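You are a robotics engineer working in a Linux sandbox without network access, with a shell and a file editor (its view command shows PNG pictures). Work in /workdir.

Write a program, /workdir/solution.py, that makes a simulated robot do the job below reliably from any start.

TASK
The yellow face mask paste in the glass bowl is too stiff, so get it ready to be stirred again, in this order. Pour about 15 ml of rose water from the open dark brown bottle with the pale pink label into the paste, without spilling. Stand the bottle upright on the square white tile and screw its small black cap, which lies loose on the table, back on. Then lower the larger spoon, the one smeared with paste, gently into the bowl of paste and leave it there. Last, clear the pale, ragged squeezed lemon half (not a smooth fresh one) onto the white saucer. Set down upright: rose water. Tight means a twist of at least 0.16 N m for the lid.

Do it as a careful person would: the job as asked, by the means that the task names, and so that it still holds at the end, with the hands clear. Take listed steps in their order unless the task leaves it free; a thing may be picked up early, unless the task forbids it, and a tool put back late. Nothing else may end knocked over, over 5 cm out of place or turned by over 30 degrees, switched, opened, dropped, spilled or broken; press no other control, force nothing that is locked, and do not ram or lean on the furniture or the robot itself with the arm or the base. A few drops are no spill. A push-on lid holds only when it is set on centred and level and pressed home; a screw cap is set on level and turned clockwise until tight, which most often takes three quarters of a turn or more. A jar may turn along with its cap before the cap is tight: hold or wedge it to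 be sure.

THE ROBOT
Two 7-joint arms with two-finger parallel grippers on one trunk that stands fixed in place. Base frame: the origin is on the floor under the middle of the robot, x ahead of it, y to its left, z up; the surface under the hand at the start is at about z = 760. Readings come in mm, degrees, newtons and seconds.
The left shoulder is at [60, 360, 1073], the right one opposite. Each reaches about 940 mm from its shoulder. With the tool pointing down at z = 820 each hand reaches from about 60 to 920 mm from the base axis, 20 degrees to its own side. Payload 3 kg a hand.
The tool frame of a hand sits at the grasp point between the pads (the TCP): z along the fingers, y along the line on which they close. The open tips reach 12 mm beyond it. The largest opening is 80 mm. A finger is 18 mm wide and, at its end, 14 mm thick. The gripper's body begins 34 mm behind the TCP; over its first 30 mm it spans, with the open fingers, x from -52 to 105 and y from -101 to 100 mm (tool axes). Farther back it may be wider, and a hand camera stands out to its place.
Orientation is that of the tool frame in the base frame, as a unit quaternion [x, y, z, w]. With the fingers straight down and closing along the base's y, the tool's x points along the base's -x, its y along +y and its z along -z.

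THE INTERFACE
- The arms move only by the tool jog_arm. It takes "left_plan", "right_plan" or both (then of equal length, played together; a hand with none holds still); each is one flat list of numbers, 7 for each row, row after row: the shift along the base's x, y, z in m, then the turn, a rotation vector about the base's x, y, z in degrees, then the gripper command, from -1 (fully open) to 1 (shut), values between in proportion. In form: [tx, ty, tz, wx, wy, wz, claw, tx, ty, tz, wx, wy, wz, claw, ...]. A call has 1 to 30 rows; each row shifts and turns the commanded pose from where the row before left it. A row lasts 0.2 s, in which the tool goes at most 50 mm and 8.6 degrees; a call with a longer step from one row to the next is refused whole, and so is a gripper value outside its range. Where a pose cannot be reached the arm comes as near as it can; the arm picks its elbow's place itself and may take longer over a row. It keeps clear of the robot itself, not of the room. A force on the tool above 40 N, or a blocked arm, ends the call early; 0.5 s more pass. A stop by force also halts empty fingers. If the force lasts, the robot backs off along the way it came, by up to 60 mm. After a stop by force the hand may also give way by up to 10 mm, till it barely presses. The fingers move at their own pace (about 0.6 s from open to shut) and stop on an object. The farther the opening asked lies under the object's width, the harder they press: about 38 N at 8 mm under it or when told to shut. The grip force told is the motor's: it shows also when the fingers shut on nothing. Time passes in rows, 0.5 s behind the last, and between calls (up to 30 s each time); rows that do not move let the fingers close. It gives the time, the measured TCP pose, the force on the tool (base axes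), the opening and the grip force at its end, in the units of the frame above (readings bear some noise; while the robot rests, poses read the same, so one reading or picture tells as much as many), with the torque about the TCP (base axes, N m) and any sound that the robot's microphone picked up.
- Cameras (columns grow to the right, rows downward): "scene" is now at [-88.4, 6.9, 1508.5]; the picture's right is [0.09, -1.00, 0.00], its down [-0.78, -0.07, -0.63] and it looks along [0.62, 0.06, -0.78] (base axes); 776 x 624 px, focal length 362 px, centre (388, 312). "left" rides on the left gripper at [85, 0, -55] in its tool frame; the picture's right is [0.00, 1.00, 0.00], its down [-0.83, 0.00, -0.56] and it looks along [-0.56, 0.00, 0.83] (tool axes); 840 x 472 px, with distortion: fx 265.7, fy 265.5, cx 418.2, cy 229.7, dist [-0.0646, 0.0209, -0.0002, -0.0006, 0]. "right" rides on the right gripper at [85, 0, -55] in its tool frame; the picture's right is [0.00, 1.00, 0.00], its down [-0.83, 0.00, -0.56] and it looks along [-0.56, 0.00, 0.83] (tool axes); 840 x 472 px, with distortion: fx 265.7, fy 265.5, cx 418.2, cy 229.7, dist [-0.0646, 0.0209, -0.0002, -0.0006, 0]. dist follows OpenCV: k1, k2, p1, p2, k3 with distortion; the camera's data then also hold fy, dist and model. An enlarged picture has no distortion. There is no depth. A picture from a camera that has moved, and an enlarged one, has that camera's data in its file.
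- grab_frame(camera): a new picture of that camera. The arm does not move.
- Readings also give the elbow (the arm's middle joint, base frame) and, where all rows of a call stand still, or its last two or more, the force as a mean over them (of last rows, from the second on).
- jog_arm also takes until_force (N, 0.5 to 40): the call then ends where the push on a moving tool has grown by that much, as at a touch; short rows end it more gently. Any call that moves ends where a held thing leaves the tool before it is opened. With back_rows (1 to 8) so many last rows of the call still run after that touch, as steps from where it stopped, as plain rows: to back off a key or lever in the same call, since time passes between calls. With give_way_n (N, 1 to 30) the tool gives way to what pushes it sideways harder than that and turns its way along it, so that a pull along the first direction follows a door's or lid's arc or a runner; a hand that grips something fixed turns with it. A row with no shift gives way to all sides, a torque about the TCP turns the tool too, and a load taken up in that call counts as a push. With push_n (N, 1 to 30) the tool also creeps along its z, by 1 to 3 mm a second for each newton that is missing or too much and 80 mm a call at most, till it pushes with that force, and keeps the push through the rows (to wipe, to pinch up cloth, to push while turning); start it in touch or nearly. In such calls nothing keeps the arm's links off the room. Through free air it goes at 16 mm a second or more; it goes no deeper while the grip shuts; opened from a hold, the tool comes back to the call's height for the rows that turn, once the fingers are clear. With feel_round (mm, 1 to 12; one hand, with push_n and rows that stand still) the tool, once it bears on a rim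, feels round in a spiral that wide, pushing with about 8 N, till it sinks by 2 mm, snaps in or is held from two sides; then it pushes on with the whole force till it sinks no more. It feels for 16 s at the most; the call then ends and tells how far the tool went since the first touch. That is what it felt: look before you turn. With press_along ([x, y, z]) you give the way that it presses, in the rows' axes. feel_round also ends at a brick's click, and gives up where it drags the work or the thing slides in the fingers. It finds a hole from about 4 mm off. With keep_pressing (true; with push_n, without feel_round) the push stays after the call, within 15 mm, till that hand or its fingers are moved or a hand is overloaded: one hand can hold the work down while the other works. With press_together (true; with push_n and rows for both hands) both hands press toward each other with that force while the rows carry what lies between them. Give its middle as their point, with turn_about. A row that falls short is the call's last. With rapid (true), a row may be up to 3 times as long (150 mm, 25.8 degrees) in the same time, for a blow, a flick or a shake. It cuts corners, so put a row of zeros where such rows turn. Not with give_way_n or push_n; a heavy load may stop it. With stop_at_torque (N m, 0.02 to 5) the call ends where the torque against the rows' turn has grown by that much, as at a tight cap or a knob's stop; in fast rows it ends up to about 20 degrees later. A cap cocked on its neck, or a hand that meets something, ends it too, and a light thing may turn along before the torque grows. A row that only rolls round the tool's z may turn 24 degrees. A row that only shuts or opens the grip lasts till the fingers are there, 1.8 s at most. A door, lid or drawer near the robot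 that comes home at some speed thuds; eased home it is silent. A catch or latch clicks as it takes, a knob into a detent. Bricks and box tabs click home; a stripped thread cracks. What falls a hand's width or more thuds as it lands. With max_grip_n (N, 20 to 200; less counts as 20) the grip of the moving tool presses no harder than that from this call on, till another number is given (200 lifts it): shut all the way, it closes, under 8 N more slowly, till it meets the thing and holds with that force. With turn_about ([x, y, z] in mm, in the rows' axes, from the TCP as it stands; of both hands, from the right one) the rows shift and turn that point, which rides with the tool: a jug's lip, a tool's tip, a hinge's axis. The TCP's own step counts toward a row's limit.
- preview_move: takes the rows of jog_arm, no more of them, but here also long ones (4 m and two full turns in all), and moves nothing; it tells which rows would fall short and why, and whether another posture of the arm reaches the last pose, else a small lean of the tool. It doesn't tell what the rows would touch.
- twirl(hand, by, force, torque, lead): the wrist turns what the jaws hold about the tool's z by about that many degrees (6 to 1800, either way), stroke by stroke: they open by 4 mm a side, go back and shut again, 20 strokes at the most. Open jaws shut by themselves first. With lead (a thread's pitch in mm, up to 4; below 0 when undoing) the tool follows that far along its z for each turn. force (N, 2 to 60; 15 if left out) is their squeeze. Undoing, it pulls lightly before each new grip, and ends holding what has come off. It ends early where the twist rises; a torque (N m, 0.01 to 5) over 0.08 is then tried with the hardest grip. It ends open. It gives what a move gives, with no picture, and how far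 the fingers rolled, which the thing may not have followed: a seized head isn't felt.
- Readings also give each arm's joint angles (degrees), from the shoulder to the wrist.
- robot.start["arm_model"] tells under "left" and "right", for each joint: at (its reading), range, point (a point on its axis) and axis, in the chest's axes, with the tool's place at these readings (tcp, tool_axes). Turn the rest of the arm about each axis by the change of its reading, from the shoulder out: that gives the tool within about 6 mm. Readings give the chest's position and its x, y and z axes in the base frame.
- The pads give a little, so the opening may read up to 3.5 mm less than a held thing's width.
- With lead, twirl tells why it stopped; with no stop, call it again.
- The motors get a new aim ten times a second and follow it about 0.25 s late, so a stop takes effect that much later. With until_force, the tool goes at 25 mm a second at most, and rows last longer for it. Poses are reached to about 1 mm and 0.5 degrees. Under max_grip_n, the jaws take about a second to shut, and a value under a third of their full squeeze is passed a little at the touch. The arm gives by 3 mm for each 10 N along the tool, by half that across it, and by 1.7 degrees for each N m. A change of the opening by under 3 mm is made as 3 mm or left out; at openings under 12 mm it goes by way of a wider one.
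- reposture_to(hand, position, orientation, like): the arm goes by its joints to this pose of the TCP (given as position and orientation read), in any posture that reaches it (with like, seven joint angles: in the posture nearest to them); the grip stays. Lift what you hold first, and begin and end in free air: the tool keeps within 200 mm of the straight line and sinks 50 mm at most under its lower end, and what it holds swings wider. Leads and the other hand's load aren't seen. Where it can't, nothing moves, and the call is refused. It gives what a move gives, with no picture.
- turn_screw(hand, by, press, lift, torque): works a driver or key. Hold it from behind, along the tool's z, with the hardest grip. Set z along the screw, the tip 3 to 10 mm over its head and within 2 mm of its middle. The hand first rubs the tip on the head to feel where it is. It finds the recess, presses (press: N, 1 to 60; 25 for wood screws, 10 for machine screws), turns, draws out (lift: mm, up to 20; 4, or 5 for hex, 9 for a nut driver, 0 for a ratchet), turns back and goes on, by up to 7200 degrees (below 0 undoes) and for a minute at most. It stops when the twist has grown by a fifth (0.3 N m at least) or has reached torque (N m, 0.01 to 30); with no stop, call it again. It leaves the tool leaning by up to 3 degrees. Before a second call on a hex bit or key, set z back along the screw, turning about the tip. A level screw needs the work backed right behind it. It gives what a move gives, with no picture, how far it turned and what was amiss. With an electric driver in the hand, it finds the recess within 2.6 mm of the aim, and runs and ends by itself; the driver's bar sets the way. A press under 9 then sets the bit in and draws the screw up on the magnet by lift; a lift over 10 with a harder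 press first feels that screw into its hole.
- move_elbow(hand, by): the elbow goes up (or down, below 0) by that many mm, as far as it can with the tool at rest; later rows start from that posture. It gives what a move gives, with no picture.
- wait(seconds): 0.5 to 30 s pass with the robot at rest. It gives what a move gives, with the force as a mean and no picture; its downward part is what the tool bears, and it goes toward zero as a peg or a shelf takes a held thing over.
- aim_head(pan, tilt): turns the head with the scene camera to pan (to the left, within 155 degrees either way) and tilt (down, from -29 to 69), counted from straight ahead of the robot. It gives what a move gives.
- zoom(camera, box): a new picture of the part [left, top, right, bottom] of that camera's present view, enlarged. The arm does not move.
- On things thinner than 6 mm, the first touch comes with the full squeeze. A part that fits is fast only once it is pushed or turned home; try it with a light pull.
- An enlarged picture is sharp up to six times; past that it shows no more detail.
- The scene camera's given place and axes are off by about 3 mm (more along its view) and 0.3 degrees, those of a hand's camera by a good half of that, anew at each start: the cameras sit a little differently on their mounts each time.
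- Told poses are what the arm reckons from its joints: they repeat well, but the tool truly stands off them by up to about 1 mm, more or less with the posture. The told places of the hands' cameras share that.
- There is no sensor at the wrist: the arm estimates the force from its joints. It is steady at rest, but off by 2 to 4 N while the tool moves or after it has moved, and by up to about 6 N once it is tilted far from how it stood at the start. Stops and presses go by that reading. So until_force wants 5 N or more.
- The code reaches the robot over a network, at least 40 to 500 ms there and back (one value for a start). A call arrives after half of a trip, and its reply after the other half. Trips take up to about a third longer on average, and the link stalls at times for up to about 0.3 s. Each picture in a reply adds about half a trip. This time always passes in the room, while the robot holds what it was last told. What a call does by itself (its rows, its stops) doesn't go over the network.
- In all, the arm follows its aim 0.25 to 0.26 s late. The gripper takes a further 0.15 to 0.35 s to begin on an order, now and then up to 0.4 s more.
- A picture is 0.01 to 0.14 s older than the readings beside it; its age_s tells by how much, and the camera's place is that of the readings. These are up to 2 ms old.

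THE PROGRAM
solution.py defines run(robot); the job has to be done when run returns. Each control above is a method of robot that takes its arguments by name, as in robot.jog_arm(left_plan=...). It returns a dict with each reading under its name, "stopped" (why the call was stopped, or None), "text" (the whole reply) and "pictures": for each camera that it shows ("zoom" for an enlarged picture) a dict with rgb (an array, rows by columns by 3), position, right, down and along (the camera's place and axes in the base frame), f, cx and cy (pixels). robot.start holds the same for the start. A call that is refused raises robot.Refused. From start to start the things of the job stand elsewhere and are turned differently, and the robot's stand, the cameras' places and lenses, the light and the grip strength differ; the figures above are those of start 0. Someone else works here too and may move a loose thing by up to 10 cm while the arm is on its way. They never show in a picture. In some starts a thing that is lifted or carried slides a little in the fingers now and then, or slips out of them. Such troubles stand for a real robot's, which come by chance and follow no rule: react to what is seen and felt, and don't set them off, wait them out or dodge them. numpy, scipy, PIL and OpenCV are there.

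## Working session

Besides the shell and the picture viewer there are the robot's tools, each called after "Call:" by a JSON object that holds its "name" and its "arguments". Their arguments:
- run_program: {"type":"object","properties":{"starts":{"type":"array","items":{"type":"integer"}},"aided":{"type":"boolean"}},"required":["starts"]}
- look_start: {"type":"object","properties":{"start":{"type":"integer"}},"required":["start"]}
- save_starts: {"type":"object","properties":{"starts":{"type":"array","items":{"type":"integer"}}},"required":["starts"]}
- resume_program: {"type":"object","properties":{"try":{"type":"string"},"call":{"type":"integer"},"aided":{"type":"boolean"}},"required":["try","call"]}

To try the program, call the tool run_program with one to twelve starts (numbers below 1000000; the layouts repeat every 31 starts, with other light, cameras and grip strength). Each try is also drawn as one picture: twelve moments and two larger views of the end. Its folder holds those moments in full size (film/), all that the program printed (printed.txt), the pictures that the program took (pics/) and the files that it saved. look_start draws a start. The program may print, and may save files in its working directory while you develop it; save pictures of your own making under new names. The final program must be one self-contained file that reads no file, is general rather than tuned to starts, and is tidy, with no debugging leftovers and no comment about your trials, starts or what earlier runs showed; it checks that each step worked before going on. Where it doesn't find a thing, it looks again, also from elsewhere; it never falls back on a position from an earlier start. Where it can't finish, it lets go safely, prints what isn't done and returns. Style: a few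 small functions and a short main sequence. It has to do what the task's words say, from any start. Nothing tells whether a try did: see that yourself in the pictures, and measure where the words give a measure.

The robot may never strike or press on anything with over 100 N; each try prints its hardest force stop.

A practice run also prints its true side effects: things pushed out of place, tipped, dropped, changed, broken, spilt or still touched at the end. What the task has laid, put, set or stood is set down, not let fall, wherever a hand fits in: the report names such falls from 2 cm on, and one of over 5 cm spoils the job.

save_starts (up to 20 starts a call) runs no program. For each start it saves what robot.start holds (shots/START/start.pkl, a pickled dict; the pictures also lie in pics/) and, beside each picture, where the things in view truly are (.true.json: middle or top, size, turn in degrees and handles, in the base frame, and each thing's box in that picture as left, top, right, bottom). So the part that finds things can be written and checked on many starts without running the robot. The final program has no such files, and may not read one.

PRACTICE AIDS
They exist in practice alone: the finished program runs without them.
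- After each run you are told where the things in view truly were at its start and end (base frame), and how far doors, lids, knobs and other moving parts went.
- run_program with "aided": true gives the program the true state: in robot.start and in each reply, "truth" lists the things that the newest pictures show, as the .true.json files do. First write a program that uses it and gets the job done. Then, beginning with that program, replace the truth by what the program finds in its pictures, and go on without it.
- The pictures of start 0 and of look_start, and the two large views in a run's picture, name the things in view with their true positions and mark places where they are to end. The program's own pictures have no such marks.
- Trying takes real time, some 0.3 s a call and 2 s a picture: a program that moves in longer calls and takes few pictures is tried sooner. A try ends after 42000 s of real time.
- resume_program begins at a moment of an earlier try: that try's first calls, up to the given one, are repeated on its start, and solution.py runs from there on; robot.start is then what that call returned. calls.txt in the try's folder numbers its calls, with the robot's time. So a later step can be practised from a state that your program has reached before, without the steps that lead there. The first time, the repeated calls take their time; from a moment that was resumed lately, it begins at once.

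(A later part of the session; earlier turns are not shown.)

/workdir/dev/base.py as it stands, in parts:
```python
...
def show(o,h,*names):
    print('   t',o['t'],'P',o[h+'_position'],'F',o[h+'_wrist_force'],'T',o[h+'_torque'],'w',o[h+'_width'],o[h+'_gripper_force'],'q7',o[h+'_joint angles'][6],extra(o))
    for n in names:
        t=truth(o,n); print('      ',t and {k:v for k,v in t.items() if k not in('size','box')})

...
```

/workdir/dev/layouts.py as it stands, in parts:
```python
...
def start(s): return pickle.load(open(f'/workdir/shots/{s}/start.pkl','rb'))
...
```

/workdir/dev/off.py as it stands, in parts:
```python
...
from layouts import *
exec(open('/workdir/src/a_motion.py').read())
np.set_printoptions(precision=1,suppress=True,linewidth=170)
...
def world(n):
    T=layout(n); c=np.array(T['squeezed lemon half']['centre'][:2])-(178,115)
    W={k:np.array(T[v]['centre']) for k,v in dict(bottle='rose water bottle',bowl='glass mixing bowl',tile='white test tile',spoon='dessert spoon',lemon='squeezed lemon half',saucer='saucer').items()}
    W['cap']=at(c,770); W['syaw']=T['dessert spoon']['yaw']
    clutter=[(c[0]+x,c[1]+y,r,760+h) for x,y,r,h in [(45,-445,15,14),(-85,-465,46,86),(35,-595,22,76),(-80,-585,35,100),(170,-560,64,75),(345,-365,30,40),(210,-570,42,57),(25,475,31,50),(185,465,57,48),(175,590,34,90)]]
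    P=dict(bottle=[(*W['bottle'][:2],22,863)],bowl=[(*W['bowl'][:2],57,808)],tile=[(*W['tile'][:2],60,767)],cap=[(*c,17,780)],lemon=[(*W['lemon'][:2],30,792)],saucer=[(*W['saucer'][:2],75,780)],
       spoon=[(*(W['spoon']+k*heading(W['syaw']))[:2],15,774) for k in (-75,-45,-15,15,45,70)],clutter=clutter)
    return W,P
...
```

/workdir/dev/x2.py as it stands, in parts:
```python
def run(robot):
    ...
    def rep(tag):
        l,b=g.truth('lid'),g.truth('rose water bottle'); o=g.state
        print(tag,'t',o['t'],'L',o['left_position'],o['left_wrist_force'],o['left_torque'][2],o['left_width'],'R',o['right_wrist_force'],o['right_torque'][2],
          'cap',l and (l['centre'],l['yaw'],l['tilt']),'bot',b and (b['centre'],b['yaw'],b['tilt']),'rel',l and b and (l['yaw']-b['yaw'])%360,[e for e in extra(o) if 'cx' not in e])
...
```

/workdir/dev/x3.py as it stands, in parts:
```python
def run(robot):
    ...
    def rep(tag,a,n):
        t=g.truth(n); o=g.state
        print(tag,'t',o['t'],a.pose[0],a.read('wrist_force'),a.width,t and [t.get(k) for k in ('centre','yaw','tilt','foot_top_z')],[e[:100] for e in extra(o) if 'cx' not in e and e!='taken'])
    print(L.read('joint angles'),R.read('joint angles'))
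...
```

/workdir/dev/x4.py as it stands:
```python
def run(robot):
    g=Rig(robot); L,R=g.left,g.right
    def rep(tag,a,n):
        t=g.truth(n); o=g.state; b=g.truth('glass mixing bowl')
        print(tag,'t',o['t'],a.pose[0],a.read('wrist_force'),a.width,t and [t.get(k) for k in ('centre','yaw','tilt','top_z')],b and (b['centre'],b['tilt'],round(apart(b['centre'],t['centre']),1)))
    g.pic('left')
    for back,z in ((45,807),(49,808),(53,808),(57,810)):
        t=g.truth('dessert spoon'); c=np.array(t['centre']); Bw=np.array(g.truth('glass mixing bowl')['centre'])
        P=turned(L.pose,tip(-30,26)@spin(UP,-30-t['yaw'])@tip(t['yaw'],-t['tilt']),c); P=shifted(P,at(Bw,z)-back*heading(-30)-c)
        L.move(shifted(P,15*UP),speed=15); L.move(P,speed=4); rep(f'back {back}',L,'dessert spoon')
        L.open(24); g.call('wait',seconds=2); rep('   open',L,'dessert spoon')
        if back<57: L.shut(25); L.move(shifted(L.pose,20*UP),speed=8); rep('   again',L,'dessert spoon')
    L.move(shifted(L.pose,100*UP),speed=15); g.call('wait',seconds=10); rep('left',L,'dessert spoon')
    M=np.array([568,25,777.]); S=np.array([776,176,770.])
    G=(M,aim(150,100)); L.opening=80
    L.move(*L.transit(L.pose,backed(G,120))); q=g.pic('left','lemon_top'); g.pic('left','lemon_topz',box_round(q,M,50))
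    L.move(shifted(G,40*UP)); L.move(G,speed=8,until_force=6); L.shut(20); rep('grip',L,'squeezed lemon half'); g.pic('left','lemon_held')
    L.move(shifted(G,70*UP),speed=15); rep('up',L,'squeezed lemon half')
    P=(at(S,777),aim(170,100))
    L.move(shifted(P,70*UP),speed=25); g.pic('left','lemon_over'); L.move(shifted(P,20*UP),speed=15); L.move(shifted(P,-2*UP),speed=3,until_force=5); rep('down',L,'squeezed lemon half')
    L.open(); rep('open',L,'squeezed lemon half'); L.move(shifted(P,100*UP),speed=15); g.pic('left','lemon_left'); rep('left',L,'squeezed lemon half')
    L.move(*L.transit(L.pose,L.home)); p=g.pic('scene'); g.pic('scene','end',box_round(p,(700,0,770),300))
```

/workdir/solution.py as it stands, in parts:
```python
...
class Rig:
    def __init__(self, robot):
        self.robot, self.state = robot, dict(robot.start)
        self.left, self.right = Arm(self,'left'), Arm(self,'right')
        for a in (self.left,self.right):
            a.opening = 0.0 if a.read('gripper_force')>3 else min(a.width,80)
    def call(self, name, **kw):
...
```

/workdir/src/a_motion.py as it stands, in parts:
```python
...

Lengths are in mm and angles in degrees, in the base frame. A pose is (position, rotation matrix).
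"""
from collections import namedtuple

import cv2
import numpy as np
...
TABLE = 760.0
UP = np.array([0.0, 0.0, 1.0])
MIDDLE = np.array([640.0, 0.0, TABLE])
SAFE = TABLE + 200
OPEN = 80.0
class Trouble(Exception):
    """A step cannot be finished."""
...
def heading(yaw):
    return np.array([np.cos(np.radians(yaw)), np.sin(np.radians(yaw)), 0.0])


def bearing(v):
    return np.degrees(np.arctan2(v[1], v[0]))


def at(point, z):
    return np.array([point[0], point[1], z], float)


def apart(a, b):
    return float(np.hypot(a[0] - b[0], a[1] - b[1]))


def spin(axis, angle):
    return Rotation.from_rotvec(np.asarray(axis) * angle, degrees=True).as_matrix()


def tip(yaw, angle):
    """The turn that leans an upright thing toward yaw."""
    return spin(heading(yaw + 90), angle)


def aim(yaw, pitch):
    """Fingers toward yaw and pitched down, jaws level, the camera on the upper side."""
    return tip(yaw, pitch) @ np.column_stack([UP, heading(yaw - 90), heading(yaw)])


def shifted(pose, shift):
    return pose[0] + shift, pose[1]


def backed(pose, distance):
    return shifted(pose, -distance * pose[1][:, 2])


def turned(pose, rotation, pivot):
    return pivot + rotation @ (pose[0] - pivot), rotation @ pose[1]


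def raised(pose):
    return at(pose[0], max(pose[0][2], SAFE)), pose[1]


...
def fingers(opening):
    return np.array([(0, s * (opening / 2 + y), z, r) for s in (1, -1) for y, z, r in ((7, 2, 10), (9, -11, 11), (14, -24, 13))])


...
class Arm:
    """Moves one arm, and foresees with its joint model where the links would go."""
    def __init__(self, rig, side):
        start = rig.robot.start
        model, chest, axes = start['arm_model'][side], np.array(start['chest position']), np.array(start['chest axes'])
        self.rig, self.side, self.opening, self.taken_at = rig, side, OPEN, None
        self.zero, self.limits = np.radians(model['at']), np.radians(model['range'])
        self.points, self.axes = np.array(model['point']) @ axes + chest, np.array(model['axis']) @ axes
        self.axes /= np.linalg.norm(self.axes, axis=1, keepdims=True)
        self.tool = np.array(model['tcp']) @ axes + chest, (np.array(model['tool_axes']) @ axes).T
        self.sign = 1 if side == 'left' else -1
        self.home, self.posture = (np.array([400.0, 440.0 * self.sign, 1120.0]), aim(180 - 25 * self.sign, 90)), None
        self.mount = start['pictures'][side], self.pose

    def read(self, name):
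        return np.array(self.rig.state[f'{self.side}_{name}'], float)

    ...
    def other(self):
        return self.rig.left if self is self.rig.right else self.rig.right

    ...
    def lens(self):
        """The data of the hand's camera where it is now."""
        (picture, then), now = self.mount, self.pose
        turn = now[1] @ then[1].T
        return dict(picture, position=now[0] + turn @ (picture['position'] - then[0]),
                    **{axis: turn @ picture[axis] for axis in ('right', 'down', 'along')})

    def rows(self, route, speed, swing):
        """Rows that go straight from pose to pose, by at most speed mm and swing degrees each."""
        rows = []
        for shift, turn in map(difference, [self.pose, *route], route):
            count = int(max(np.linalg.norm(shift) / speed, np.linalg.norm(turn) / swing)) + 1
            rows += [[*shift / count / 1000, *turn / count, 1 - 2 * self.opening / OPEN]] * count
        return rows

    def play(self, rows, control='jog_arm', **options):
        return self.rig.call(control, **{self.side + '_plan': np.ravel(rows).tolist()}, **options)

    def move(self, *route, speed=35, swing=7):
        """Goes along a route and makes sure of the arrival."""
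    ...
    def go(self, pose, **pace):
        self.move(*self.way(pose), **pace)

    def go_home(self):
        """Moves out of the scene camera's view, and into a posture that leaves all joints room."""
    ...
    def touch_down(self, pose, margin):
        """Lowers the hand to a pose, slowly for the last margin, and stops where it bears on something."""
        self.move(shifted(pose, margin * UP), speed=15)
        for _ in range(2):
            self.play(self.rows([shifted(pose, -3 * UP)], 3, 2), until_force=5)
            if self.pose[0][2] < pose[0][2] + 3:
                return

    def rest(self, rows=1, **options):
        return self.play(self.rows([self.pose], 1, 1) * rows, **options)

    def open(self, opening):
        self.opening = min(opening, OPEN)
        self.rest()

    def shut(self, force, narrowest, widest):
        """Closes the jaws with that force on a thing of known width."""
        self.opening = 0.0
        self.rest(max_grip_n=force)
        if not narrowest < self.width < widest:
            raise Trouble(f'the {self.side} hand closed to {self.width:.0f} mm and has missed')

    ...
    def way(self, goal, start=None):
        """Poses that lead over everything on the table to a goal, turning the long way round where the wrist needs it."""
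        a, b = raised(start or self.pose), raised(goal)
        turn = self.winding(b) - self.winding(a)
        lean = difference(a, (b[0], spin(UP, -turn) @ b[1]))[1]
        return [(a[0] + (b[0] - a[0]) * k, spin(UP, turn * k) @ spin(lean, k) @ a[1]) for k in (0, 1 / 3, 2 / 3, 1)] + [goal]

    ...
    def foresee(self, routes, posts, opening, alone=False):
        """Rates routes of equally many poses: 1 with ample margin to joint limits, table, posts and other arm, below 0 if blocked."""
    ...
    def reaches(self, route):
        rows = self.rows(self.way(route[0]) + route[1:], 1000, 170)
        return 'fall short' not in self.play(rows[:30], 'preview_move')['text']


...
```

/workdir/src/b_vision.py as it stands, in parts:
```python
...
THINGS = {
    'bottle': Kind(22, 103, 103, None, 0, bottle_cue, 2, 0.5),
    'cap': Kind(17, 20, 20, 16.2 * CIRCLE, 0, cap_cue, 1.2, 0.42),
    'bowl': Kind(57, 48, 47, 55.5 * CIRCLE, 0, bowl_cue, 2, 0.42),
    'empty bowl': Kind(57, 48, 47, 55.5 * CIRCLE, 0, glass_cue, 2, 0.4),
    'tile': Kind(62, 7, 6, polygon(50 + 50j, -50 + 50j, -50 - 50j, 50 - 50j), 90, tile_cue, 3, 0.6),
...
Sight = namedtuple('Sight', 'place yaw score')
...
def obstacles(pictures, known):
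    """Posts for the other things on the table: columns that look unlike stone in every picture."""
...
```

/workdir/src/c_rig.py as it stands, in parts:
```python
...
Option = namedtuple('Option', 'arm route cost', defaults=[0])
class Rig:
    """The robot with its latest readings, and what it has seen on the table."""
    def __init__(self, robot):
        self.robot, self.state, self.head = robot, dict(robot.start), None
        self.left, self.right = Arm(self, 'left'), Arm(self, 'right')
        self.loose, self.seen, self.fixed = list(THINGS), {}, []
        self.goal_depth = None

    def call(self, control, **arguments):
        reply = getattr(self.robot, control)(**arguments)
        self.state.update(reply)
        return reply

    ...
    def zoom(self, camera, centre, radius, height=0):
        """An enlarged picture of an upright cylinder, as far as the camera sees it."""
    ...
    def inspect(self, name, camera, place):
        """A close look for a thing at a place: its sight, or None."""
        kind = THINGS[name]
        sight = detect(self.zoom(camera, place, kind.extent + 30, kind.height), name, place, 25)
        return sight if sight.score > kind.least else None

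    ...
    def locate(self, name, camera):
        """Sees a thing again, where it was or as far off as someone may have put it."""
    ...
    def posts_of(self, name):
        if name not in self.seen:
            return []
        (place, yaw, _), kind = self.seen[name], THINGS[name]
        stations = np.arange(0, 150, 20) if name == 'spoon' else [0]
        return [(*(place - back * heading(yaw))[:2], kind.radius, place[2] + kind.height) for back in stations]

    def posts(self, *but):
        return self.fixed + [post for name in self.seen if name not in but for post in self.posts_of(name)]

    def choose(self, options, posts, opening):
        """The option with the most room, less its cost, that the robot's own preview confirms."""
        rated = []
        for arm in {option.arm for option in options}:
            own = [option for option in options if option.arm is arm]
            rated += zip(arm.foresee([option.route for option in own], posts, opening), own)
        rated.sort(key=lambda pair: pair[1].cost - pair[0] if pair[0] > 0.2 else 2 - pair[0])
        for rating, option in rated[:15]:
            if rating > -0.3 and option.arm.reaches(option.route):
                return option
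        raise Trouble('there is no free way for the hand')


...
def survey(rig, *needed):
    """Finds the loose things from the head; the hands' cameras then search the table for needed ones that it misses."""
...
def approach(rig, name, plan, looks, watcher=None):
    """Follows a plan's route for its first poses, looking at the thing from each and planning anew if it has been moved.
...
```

```bash
cd /workdir && cat > src/d_steps.py <<'EOF'


def lift(rig, arm, name):
    """Raises a thing that has just been gripped, and remembers where it can be put back."""
    arm.taken_at = arm.pose
    del rig.seen[name]
    arm.move(shifted(arm.pose, 60 * UP), speed=15)


def release(arm, gap):
    """Opens the jaws by gap and backs out along the fingers."""
    arm.taken_at = None
    arm.open(arm.width + gap)
    arm.move(backed(arm.pose, 75), speed=15)


def let_go(arm):
    """Puts back what the hand still carries, and draws the hand clear."""
    if arm.taken_at is not None and arm.width > 3:
        arm.go(shifted(arm.taken_at, 40 * UP))
        arm.touch_down(arm.taken_at, 25)
    if arm.pose[0][2] < SAFE - 30:
        release(arm, 24 if arm.opening == 0 else 0)
    arm.taken_at = None


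# ---------------------------------------------------------------- rose water

YAWS = np.arange(-50, 181, 10)
DOSE = 15000 / (np.pi * 19.25 ** 2)
POUR_DEPTHS, POUR_ANGLES = (30, 46.5, 58.8, 80), (62, 73.5, 82, 96)
TILTS = (0, 30, 60, 70, 80, 90)


def find_ring(rig, guess, radii):
    """Where a level ring just under the right hand's camera is."""
    centre, score = fit_rings(rig.zoom('right', guess, radii[-1] + 14), guess, radii, 10)
    if score < 0.35:
        raise Trouble('the top of the bottle is not where it should be')
    return centre


def find_mouth(rig):
    return find_ring(rig, rig.right.pose[0] + 53 * UP, (11.5, 13.55))


def grip_bottle(rig, costs):
    """Grips the bottle from the side with the right hand, from one of the yaws that have a cost."""
    def plan(sight):
        holds = {yaw: (at(sight.place, rig.bottle_floor + 50), aim(yaw, 22)) for yaw in costs}
        return rig.choose([Option(rig.right, [shifted(backed(hold, 80), 110 * UP), backed(hold, 80), hold], costs[yaw])
                           for yaw, hold in holds.items()], rig.posts('bottle'), OPEN)

    rig.right.opening = OPEN
    arm, (hold,) = approach(rig, 'bottle', plan, 2)
    arm.move(hold, speed=12)
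    arm.move((at(find_mouth(rig), hold[0][2]), hold[1]), speed=4)
    arm.shut(35, 38, 47)


def take_bottle(rig):
    if rig.right.taken_at is None:
        survey(rig, 'bottle', 'bowl', 'tile')
        grip_bottle(rig, {yaw: abs(yaw - 70) / 600 for yaw in YAWS})
        lift(rig, rig.right, 'bottle')


def measure_bottle(rig):
    """Of the bottle held upright: its mouth in the tool's frame, and how deep the water stands under the mouth."""
    rig.call('wait', seconds=1)
    mouth, (position, rotation) = find_mouth(rig), rig.right.pose
    depth = liquid_depth(rig.zoom('right', mouth, 14), mouth)
    if depth is None:
        raise Trouble('the level of the rose water is not to be seen')
    return (mouth - position) @ rotation, depth


def pouring(bowl, yaw, roll, mouth, angle):
    """The hand's pose with the bottle tilted by angle, its lip over the paste and its side clear of the rim."""
    cos, sin = heading(max(angle, 1))[:2]
    lip = bowl - 18 * heading(yaw) + (60 + min(103 * cos + 5, (39 * cos + 8) / sin)) * UP
    rotation = tip(yaw, angle) @ aim(yaw + roll, 22)
    return lip - tip(yaw, angle) @ heading(yaw) * 11.5 - rotation @ mouth, rotation


def tilt_bottle(rig, mouth, angle):
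    """Tilts the bottle over the bowl until the flow has ended, and brings it upright again."""
    def plan(sight):
        now = bearing(rig.right.pose[1][:, 2])
        return rig.choose([Option(rig.right, [pouring(sight.place, yaw, roll, mouth, a) for a in (0, 30, 60, angle - 8, angle, 60, 30, 0)],
                                  abs(roll) / 50 + abs(yaw + roll - now) / 600) for yaw in YAWS for roll in (-20, 0, 20)], rig.posts(), 42)

    arm, (brim, tilted, *back) = approach(rig, 'bowl', plan, 3, watcher=rig.left)
    arm.move(brim, swing=3)
    arm.move(tilted, swing=0.8)
    rig.call('wait', seconds=4)
    arm.move(*back, swing=4)


def pour(rig):
    take_bottle(rig)
    mouth, depth = measure_bottle(rig)
    rig.goal_depth, bias = rig.goal_depth or depth + DOSE, 0
    for _ in range(6):
        lacking = rig.goal_depth - depth
        if lacking < 1.2:
            return
        angle = np.interp(depth + 0.75 * lacking if lacking > 7 else rig.goal_depth, POUR_DEPTHS, POUR_ANGLES) + bias
        tilt_bottle(rig, mouth, angle)
        mouth, depth = measure_bottle(rig)
        bias = angle - np.interp(depth, POUR_DEPTHS, POUR_ANGLES)
    raise Trouble('too little rose water has run out')


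def stand_bottle(rig):
    take_bottle(rig)
    mouth = (find_mouth(rig) - rig.right.pose[0]) @ rig.right.pose[1]

    def plan(sight):
        poses = [(sight.place + 110 * UP - aim(yaw, 22) @ mouth, aim(yaw, 22)) for yaw in YAWS]
        return rig.choose([Option(rig.right, [shifted(pose, 80 * UP), pose, backed(pose, 75)], abs(yaw - 70) / 600)
                           for yaw, pose in zip(YAWS, poses)], rig.posts('tile'), OPEN)

    arm, (standing, _) = approach(rig, 'tile', plan, 1, watcher=rig.left)
    arm.touch_down(standing, 15)
    arm.taken_at = None
    arm.open(OPEN)
    rig.seen['bottle'] = Sight(at(find_mouth(rig), TABLE), 0, 1)
    release(arm, 0)
    if apart(rig.locate('tile', 'left').place, rig.seen['bottle'].place) > 22:
        raise Trouble('the bottle does not stand on the middle of the tile')
    rig.bottle_floor = TABLE + 7
    rig.settle('tile')


# ---------------------------------------------------------------- cap

def take_cap(rig):
    def plan(sight):
        holds = {yaw: (sight.place + 17 * UP, aim(yaw, 40)) for yaw in range(-200, 60, 10)}
        return rig.choose([Option(rig.left, [shifted(backed(hold, 110), 70 * UP), backed(hold, 60), hold, raised(hold)], abs(yaw + 70) / 600)
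                           for yaw, hold in holds.items()], rig.posts('cap'), 60)

    rig.left.opening = 60
    arm, (hold, _) = approach(rig, 'cap', plan, 2)
    arm.move(hold, speed=10)
    arm.shut(25, 28, 36)
    lift(rig, arm, 'cap')
    arm.go_home()


def capping(mouth, yaw):
    """The left hand's poses: beside the mouth, over it, at both ends of a stroke, and away."""
    over, end = (mouth + 24 * UP, aim(yaw, 40)), (mouth, aim(yaw - 22, 27))
    return [shifted(over, -80 * heading(yaw)), over, shifted(over, -21 * UP), (mouth, aim(yaw + 22, 27)), end, backed(end, 75)]


def hold_bottle(rig):
    """Grips the standing bottle from a side that leaves the left hand a way to the cap from the other."""
    mouth = at(rig.seen['bottle'].place, rig.bottle_floor + 103)
    ratings = rig.left.foresee([capping(mouth, yaw + 180) for yaw in YAWS], rig.posts('bottle'), 44, alone=True)
    ratings = ndimage.grey_dilation(ratings, structure=[-0.25, -0.1, 0, -0.1, -0.25], mode='nearest')
    grip_bottle(rig, {yaw: 1 - rating for yaw, rating in zip(YAWS, ratings) if rating > min(0.3, ratings.max() - 0.1)})


def set_cap_on(rig, mouth, over):
    """Centres the cap over the neck as the holding hand's camera shows it, and feels it home."""
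    arm = rig.left
    for _ in range(3):
        arm.move(over, speed=8)
        top = find_ring(rig, over[0] + 3 * UP, (16.2,))
        arm.move(shifted(arm.pose, mouth + 22 * UP - top), speed=3)
        arm.rest(3, push_n=8, feel_round=4, press_along=[0, 0, -1])
        arm.rest(3, push_n=1, press_along=[0, 0, -1])
        top = find_ring(rig, mouth + 9 * UP, (16.2,))
        if top[2] - mouth[2] < 10:
            return
        arm.move(shifted(arm.pose, (over[0][2] - arm.pose[0][2]) * UP), speed=5)
    raise Trouble('the cap does not go onto the neck')


def stroke(rig, start, angle):
    """Grips the cap, turns it clockwise and lets go; tells the twist that both hands bore at the end."""
    def twist():
        return (rig.left.read('torque')[2] - rig.right.read('torque')[2]) / 2

    arm = rig.left
    arm.move(start)
    arm.shut(25, 28, 36)
    arm.play(arm.rows([turned(shifted(start, -angle / 90 * UP), spin(UP, -angle), start[0])], 5, 4.5))
    loaded = twist()
    arm.open(44)
    return loaded - twist()


def cap_bottle(rig):
    survey(rig, 'bottle', 'cap')
    take_cap(rig)
    hold_bottle(rig)
    arm, mouth, facing = rig.left, find_mouth(rig), bearing(-rig.right.pose[1][:, 2])
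    options = [Option(arm, capping(mouth, facing + skew), abs(skew) / 100) for skew in (-20, -10, 0, 10, 20)]
    beside, over, _, start, *_ = rig.choose(options, rig.posts('bottle'), 44).route
    arm.go(beside)
    set_cap_on(rig, mouth, over)
    arm.taken_at = None
    arm.open(44)
    axis, firm = arm.pose[0], 0
    for count in range(16):
        firm = firm + 1 if stroke(rig, (at(axis, mouth[2] + 1 - 0.5 * min(count, 6)), start[1]), 15 if firm else 44) > 0.25 else 0
        if firm == 2:
            break
    release(arm, 10)
    top = find_ring(rig, mouth + 4 * UP, (16.2,))
    release(rig.right, 40)
    if firm < 2 or top[2] - mouth[2] > 5.5:
        raise Trouble('the cap has not come tight')
    rig.settle('bottle', 'cap')


# ---------------------------------------------------------------- spoon and lemon

def spoon_in_bowl(bowl, yaw, spoon, hold):
    """The hand's pose when the held spoon rests in the bowl, its head toward yaw and its handle on the rim."""
    middle = spoon.place - 61 * heading(spoon.yaw) + 7 * UP
    pose = turned(hold, tip(yaw, 26) @ spin(UP, yaw - spoon.yaw), middle)
    return shifted(pose, bowl + 47 * UP - 49 * heading(yaw) - middle)


def lay_spoon(rig):
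    def lowering(bowl, yaw, spoon, hold):
        pose = spoon_in_bowl(bowl, yaw, spoon, hold)
        return [backed((bowl + 50 * UP, pose[1]), 120), shifted(pose, 50 * UP), pose, backed(pose, 75)]

    def plan_taking(sight):
        options = []
        for arm, lean, flip in product((rig.left, rig.right), (10, 30), (0, 180)):
            hold = sight.place - 96 * heading(sight.yaw) + 15 * UP, aim(sight.yaw, 90 - lean) @ spin(UP, flip)
            taking = [backed(shifted(hold, 35 * heading(sight.yaw)), 135), shifted(hold, 40 * UP), hold]
            for yaw in range(-180, 180, 30):
                over, *rest = lowering(rig.seen['bowl'].place, yaw, sight, hold)
                options.append(Option(arm, taking + arm.way(over, hold) + rest, (arm is rig.right) / 10))
        option = rig.choose(options, rig.posts('spoon'), 36)
        option.arm.opening = 44
        return option

    survey(rig, 'spoon', 'bowl')
    arm, (above, hold, *_) = approach(rig, 'spoon', plan_taking, 1)
    arm.move(above, speed=25)
    arm.move(hold, speed=8)
    arm.shut(25, 5, 14)
    spoon = rig.seen['spoon']
    lift(rig, arm, 'spoon')

    def plan_laying(sight):
        return rig.choose([Option(arm, lowering(sight.place, yaw, spoon, hold)) for yaw in range(-180, 180, 15)], rig.posts(), 26)

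    _, (above, resting, _) = approach(rig, 'bowl', plan_laying, 1)
    arm.move(above, speed=20)
    arm.move(resting, speed=5)
    release(arm, 17)
    rig.fixed.append((*resting[0][:2], 55, TABLE + 85))
    rig.settle('spoon', 'bowl')


def clear_lemon(rig):
    def lowering(saucer, rotation):
        pose = saucer + 22 * UP, rotation
        return [backed(pose, 110), shifted(pose, 40 * UP), pose, backed(pose, 75)]

    def plan_taking(sight):
        options = []
        for arm, yaw, pitch in product((rig.left, rig.right), range(-180, 180, 30), (60, 90, 120)):
            hold = sight.place + 17 * UP, aim(yaw, pitch)
            for turn in (-45, 0, 45):
                over, *rest = lowering(rig.seen['saucer'].place, aim(yaw + turn, pitch))
                options.append(Option(arm, [backed(hold, 140), backed(hold, 60), hold] + arm.way(over, hold) + rest,
                                      (arm is rig.right) / 10 + abs(pitch - 90) / 200 + abs(turn) / 900))
        option = rig.choose(options, rig.posts('lemon', 'saucer'), OPEN)
        option.arm.opening = OPEN
        return option

    survey(rig, 'lemon', 'saucer')
    arm, (hold, *_) = approach(rig, 'lemon', plan_taking, 2)
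    arm.move(hold, speed=10)
    arm.shut(20, 25, 66)
    lift(rig, arm, 'lemon')

    def plan_laying(sight):
        return rig.choose([Option(arm, lowering(sight.place, spin(UP, turn) @ hold[1]), abs(turn) / 900)
                           for turn in range(-180, 180, 15)], rig.posts('saucer'), 60)

    _, (_, resting, _) = approach(rig, 'saucer', plan_laying, 1)
    arm.touch_down(resting, 22)
    release(arm, 16)
    lemon = rig.inspect('lemon', arm.side, at(resting[0], TABLE + 5))
    if not lemon or apart(lemon.place, rig.locate('saucer', arm.side).place) > 40:
        raise Trouble('the lemon does not lie on the saucer')


# ---------------------------------------------------------------- the job

STEPS = {
    'pour the rose water': pour,
    'stand the bottle on the tile': stand_bottle,
    'screw the cap on': cap_bottle,
    'lay the spoon in the bowl': lay_spoon,
    'clear the lemon onto the saucer': clear_lemon,
}


def clear_hands(rig):
    for action, arm in product((let_go, Arm.go_home), (rig.left, rig.right)):
        try:
            action(arm)
        except (Trouble, rig.robot.Refused) as trouble:
            print(f'While clearing the hands: {trouble}')


def attempt(rig, name):
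    """Tries a step up to four times, with the hands cleared after each failure."""
    for _ in range(4):
        try:
            STEPS[name](rig)
            return True
        except (Trouble, rig.robot.Refused) as trouble:
            print(f'Trying to {name}: {trouble}')
            clear_hands(rig)
    return False


def run(robot):
    rig, remaining = Rig(robot), list(STEPS)
    while remaining and attempt(rig, remaining[0]):
        del remaining[0]
    clear_hands(rig)
    print('Not done: ' + '; '.join(remaining) if remaining else 'Done.')
EOF
python - <<'EOF'
s=open('/workdir/src/c_rig.py').read()
s=s.replace("        self.goal_depth = None\n","        self.goal_depth, self.bottle_floor = None, TABLE\n")
s=s.replace('''    def choose(self''','''    def settle(self, *names):
        """From now on these things are only obstacles."""
        for name in names:
            self.fixed += self.posts_of(name)
            self.seen.pop(name, None)
            self.loose.remove(name)

    def choose(self''')
open('/workdir/src/c_rig.py','w').write(s)
s=open('/workdir/src/a_motion.py').read()
s=s.replace("from collections import namedtuple\n","from collections import namedtuple\nfrom itertools import product\n")
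open('/workdir/src/a_motion.py','w').write(s)
EOF
cat > dev/log.py <<'EOF'


# ======== development logging (not part of the final program)
import pickle as _pk, time as _time, traceback as _tb
np.set_printoptions(precision=1, suppress=True, linewidth=220)
_NAMES = {'bottle': 'rose water bottle', 'bowl': 'glass mixing bowl', 'tile': 'white test tile', 'spoon': 'dessert spoon',
          'lemon': 'squeezed lemon half', 'saucer': 'saucer', 'cap': 'cap', 'empty bowl': 'empty glass bowl'}
_G = {'n': 0, 'pic': None, 'truth': {}, 'f': open('log.txt', 'w'), 'rig': None, 'ncall': 0, 'fresh': set()}
def _log(*a):
    r = _G['rig']
    print('%6.1f #%d' % (r.state['t'] if r else 0, _G['ncall']), *a, file=_G['f'], flush=True)
_print = print
def print(*a, **k):
    _print(*a, **k)
    if 'file' not in k: _log('!!', *a)
def _true(name):
    return _G['truth'].get(_NAMES[name])
def _short(t): return t and '%s yaw %s tilt %s z %s' % (t['centre'], t.get('yaw'), t.get('tilt'), t.get('foot_top_z'))
_call = Rig.call
def _c(self, control, **kw):
    _G['rig'] = self; _G['ncall'] += 1
    o = _call(self, control, **kw)
    if o.get('stopped'): _log('stopped', control, o['stopped'][:150])
    for l in o['text'].split('\n'):
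        if any(w in l for w in ('sound', 'heard', 'fall short')): _log('   ', control, l[:170])
    if o.get('pictures'):
        _G['pic'] = list(o['pictures'].values())[0]; _G['n'] += 1
    _G['fresh'] = set()
    for t in o.get('truth') or []:
        n = t['name']
        if n == 'lid':
            if abs(t['size'][0] - 33) > 3: continue
            n = 'cap'
        old = _G['truth'].get(n); _G['truth'][n] = t; _G['fresh'].add(n)
        held = [a for a in (self.left, self.right) if a.opening == 0 and np.linalg.norm(a.pose[0] - t['centre']) < 75]
        if held and n in ('rose water bottle', 'cap', 'dessert spoon', 'squeezed lemon half'):
            a = min(held, key=lambda a: np.linalg.norm(a.pose[0] - t['centre'])); p, R = a.pose
            rel = (np.array(t['centre']) - p) @ R
            last = _G.get('rel' + n)
            if last is None or np.linalg.norm(rel - last) > 2.0:
                _log('   in hand', a.side, n, rel, 'tilt', t.get('tilt'), 'pitch %.1f' % np.degrees(np.arcsin(-R[2, 2])), 'w', a.width); _G['rel' + n] = rel
        elif old and np.linalg.norm(np.array(old['centre']) - t['centre']) > 2.5:
            _log('   MOVED', n, old['centre'], '->', _short(t)); _G.pop('rel' + n, None)
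    return o
Rig.call = _c
def _save(tag, **extra):
    f = '%03d_%s.pkl' % (_G['ncall'], tag.replace(' ', '_'))
    _pk.dump({'pic': _G['pic'], 'truth': dict(_G['truth']), 'state': {k: v for k, v in _G['rig'].state.items() if k not in ('pictures', 'truth')}, **extra}, open(f, 'wb'))
_detect = detect
def detect(picture, name, centre, reach, taken=()):
    s = _detect(picture, name, centre, reach, taken); t = _true(name); e = ''
    if t:
        true = np.array(t['centre'], float) + (61 * heading(t['yaw']) if name == 'spoon' else 0)
        e = 'err %s' % (s.place - true)[:2] + (' dyaw %.0f' % ((s.yaw - t['yaw'] + 180) % 360 - 180) if name == 'spoon' else '')
    cam = 'scene' if picture['position'][2] > 1400 else min((_G['rig'].left, _G['rig'].right), key=lambda a: np.linalg.norm(a.lens['position'] - picture['position'])).side
    _log('see', name, cam, 'reach', reach, s.place[:2], '%.2f' % s.score, e, 'LOW' if s.score < THINGS[name].least else '')
    if reach < 200: _save(f'{name}_{cam}', name=name, centre=centre, reach=reach, sight=tuple(s))
    return s
_fit = fit_rings
def fit_rings(picture, centre, radii, reach):
    c, s = _fit(picture, centre, radii, reach); t = _true('bottle' if len(radii) == 2 else 'cap')
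    _log('ring', radii, c, '%.2f' % s, 'guess', centre, 'true', _short(t)); _save('ring', centre=centre, radii=radii, found=c)
    return c, s
_ld = liquid_depth
def liquid_depth(picture, mouth):
    d = _ld(picture, mouth); _log('DEPTH', d and round(d, 2)); _save('depth', mouth=mouth); return d
_choose = Rig.choose
def _ch(self, options, posts, opening):
    t = _time.process_time(); o = _choose(self, options, posts, opening)
    r = o.arm.foresee([o.route], posts, opening)[0]
    _log('choose', len(options), o.arm.side, 'rating %.2f cost %.2f' % (r, o.cost), 'yaw %.0f pitch %.0f' % (bearing(o.route[-1][1][:, 1]) + 90, np.degrees(np.arctan2(-o.route[-1][1][2, 2], o.route[-1][1][2, 0]))), '%.1fs' % (_time.process_time() - t))
    return o
Rig.choose = _ch
def _wrap(name, show=lambda a, r: ''):
    f = globals()[name]
    def g(*a, **k):
        r = f(*a, **k); _log(name, show(a, r)); return r
    globals()[name] = g
_wrap('tilt_bottle', lambda a, r: 'ANGLE %.1f mouth %s' % (a[2], a[1]))
_wrap('stroke', lambda a, r: 'angle %d twist %.2f cap %s bottle %s' % (a[2], r, _short(_true('cap')), _short(_true('bottle'))))
_wrap('release', lambda a, r: '%s %s' % (a[0].side, a[0].pose[0]))
_shut = Arm.shut
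def _sh(self, *a):
    try: return _shut(self, *a)
    finally: _log('shut', self.side, self.width, self.read('gripper_force'))
Arm.shut = _sh
for _k, _f in list(STEPS.items()):
    def _g(rig, k=_k, f=_f):
        _log('==== STEP', k); f(rig); _log('==== done', k)
    STEPS[_k] = _g
_run = run
def run(robot):
    try: _run(robot)
    except Exception:
        _log(_tb.format_exc()); raise
    finally:
        r = _G['rig']; r.zoom('scene', MIDDLE, 400); _save('end')
        _log('END', {n: _short(_true(n)) for n in ('bottle', 'cap', 'tile', 'spoon', 'bowl', 'lemon', 'saucer')})
EOF
cat > build.sh <<'EOF'
#!/bin/bash
cd /workdir; cat src/a_motion.py src/b_vision.py src/c_rig.py src/d_steps.py "$@" > solution.py; python -m py_compile solution.py && wc -l solution.py
EOF
chmod +x build.sh; ./build.sh dev/log.py
```

```text
1089 solution.py
```

Call:
{"name": "run_program", "arguments": {"starts": [33,31], "aided": true}}

```text
start 33: the program ran to its end; ended at 407 s after 229 calls; force stops 1, the hardest at 40 N; side effects: none; picture: runs/021_start33/film.png
truly, at the start (base frame, mm): rose water bottle middle [569.0, -248.0, 811.0], turned 38.0 degrees; glass mixing bowl middle [816.0, -71.0, 784.0], turned 4.0 degrees; white test tile middle [512.0, -106.0, 763.0], turned 52.0 degrees; dessert spoon middle [371.0, 127.0, 767.0], turned -82.0 degrees; squeezed lemon half middle [568.0, 25.0, 775.0]; saucer middle [776.0, 176.0, 770.0], turned -129.0 degrees; empty glass bowl middle [575.0, 375.0, 784.0], turned 90.0 degrees; lid middle [390.0, -90.0, 770.0], turned 90.0 degrees; lid middle [565.0, 500.0, 842.0], turned 90.0 degrees; teaspoon middle [435.0, -535.0, 767.0], turned 98.0 degrees; dial middle [415.0, 385.0, 808.0], turned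 to 0.0 degrees (shut 0.0, open 355.0); lid middle [305.0, -555.0, 841.0], turned 110.0 degrees; kitchen timer middle [415.0, 385.0, 777.0], turned 70.0 degrees; small glass jar middle [565.0, 500.0, 803.0], turned 90.0 degrees; fresh lemon half middle [735.0, -455.0, 774.0]; cornflour tub middle [305.0, -555.0, 801.0], turned 110.0 degrees
truly, at the end (base frame, mm): rose water bottle middle [507.0, -100.0, 818.0], turned 37.0 degrees; glass mixing bowl middle [816.0, -71.0, 784.0], turned 4.0 degrees; white test tile middle [512.0, -106.0, 763.0], turned 52.0 degrees; dessert spoon middle [371.0, 127.0, 767.0], turned -82.0 degrees; squeezed lemon half middle [568.0, 25.0, 775.0]; saucer middle [776.0, 176.0, 770.0], turned -129.0 degrees; lid middle [305.0, -555.0, 841.0], turned 110.0 degrees; dial middle [415.0, 385.0, 808.0], turned to 0.0 degrees (shut 0.0, open 355.0); lid middle [565.0, 500.0, 842.0], turned 90.0 degrees; kitchen timer middle [415.0, 385.0, 777.0], turned 70.0 degrees; cornflour tub middle [305.0, -555.0, 801.0], turned 110.0 degrees; teaspoon middle [435.0, -535.0, 767.0], turned 98.0 degrees; lid middle [310.0, -675.0, 852.0], turned 125.0 degrees; kitchen scale middle [365.0, 535.0, 769.0], turned 90.0 degrees; small glass jar middle [565.0, 500.0, 803.0], turned 90.0 degrees; lid middle [425.0, -685.0, 829.0], turned 130.0 degrees
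truly, parts that move: dial turns from 0 (shut) to 355 (open) degrees: 0 at the start, 0 to 0 on the way, 0 at the end; kitchen scale tare button slides from 0 (shut) to 2 (open) mm: -0 at the start, -0 to -0 on the way, -0 at the end
Trying to screw the cap on: the bottle is no longer to be seen where it was
Trying to screw the cap on: the bottle is no longer to be seen where it was
Trying to screw the cap on: the bottle is no longer to be seen where it was
Trying to screw the cap on: the bottle is no longer to be seen where it was
Not done: screw the cap on; lay the spoon in the bowl; clear the lemon onto the saucer

start 31: the program ran to its end; ended at 373 s after 222 calls; force stops 0; side effects: none; picture: runs/021_start31/film.png
truly, at the start (base frame, mm): rose water bottle middle [430.0, -94.0, 811.0], turned 88.0 degrees; glass mixing bowl middle [782.0, -180.0, 784.0], turned 173.0 degrees; white test tile middle [605.0, -195.0, 763.0], turned -4.0 degrees; dessert spoon middle [550.0, 265.0, 767.0], turned -158.0 degrees; squeezed lemon half middle [618.0, 75.0, 775.0]; saucer middle [738.0, 216.0, 770.0], turned -84.0 degrees; teaspoon middle [485.0, -485.0, 767.0], turned 98.0 degrees; fresh lemon half middle [785.0, -405.0, 774.0]; lid middle [355.0, -505.0, 841.0], turned 110.0 degrees; lid middle [440.0, -40.0, 770.0], turned 90.0 degrees; dial middle [465.0, 435.0, 808.0], turned to 0.0 degrees (shut 0.0, open 355.0); cornflour tub middle [355.0, -505.0, 801.0], turned 110.0 degrees
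truly, at the end (base frame, mm): rose water bottle middle [602.0, -192.0, 818.0], turned 68.0 degrees; glass mixing bowl middle [782.0, -180.0, 784.0], turned 173.0 degrees; white test tile middle [605.0, -195.0, 763.0], turned -4.0 degrees; dessert spoon middle [550.0, 265.0, 767.0], turned -158.0 degrees; squeezed lemon half middle [618.0, 75.0, 775.0]; saucer middle [738.0, 216.0, 770.0], turned -84.0 degrees; lid middle [355.0, -505.0, 841.0], turned 110.0 degrees; dial middle [465.0, 435.0, 808.0], turned to 0.0 degrees (shut 0.0, open 355.0); lid middle [360.0, -625.0, 852.0], turned 125.0 degrees; cornflour tub middle [355.0, -505.0, 801.0], turned 110.0 degrees; kitchen timer middle [465.0, 435.0, 777.0], turned 70.0 degrees; lid middle [475.0, -635.0, 829.0], turned 130.0 degrees; lid middle [615.0, 550.0, 842.0], turned 90.0 degrees; teaspoon middle [485.0, -485.0, 767.0], turned 98.0 degrees; honey jar middle [360.0, -625.0, 808.0], turned 125.0 degrees; kitchen scale middle [415.0, 585.0, 769.0], turned 90.0 degrees
truly, parts that move: dial turns from 0 (shut) to 355 (open) degrees: 0 at the start, 0 to 0 on the way, 0 at the end; kitchen scale tare button slides from 0 (shut) to 2 (open) mm: -0 at the start, -0 to -0 on the way, -0 at the end
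Trying to screw the cap on: the bottle is no longer to be seen where it was
Trying to screw the cap on: the bottle is no longer to be seen where it was
Trying to screw the cap on: the bottle is no longer to be seen where it was
solution.py:1032: RuntimeWarning: invalid value encountered in arcsin
  _log('   in hand', a.side, n, rel, 'tilt', t.get('tilt'), 'pitch %.1f' % np.degrees(np.arcsin(-R[2, 2])), 'w', a.width); _G['rel' + n] = rel
Trying to screw the cap on: the bottle is no longer to be seen where it was
Not done: screw the cap on; lay the spoon in the bowl; clear the lemon onto the saucer
```

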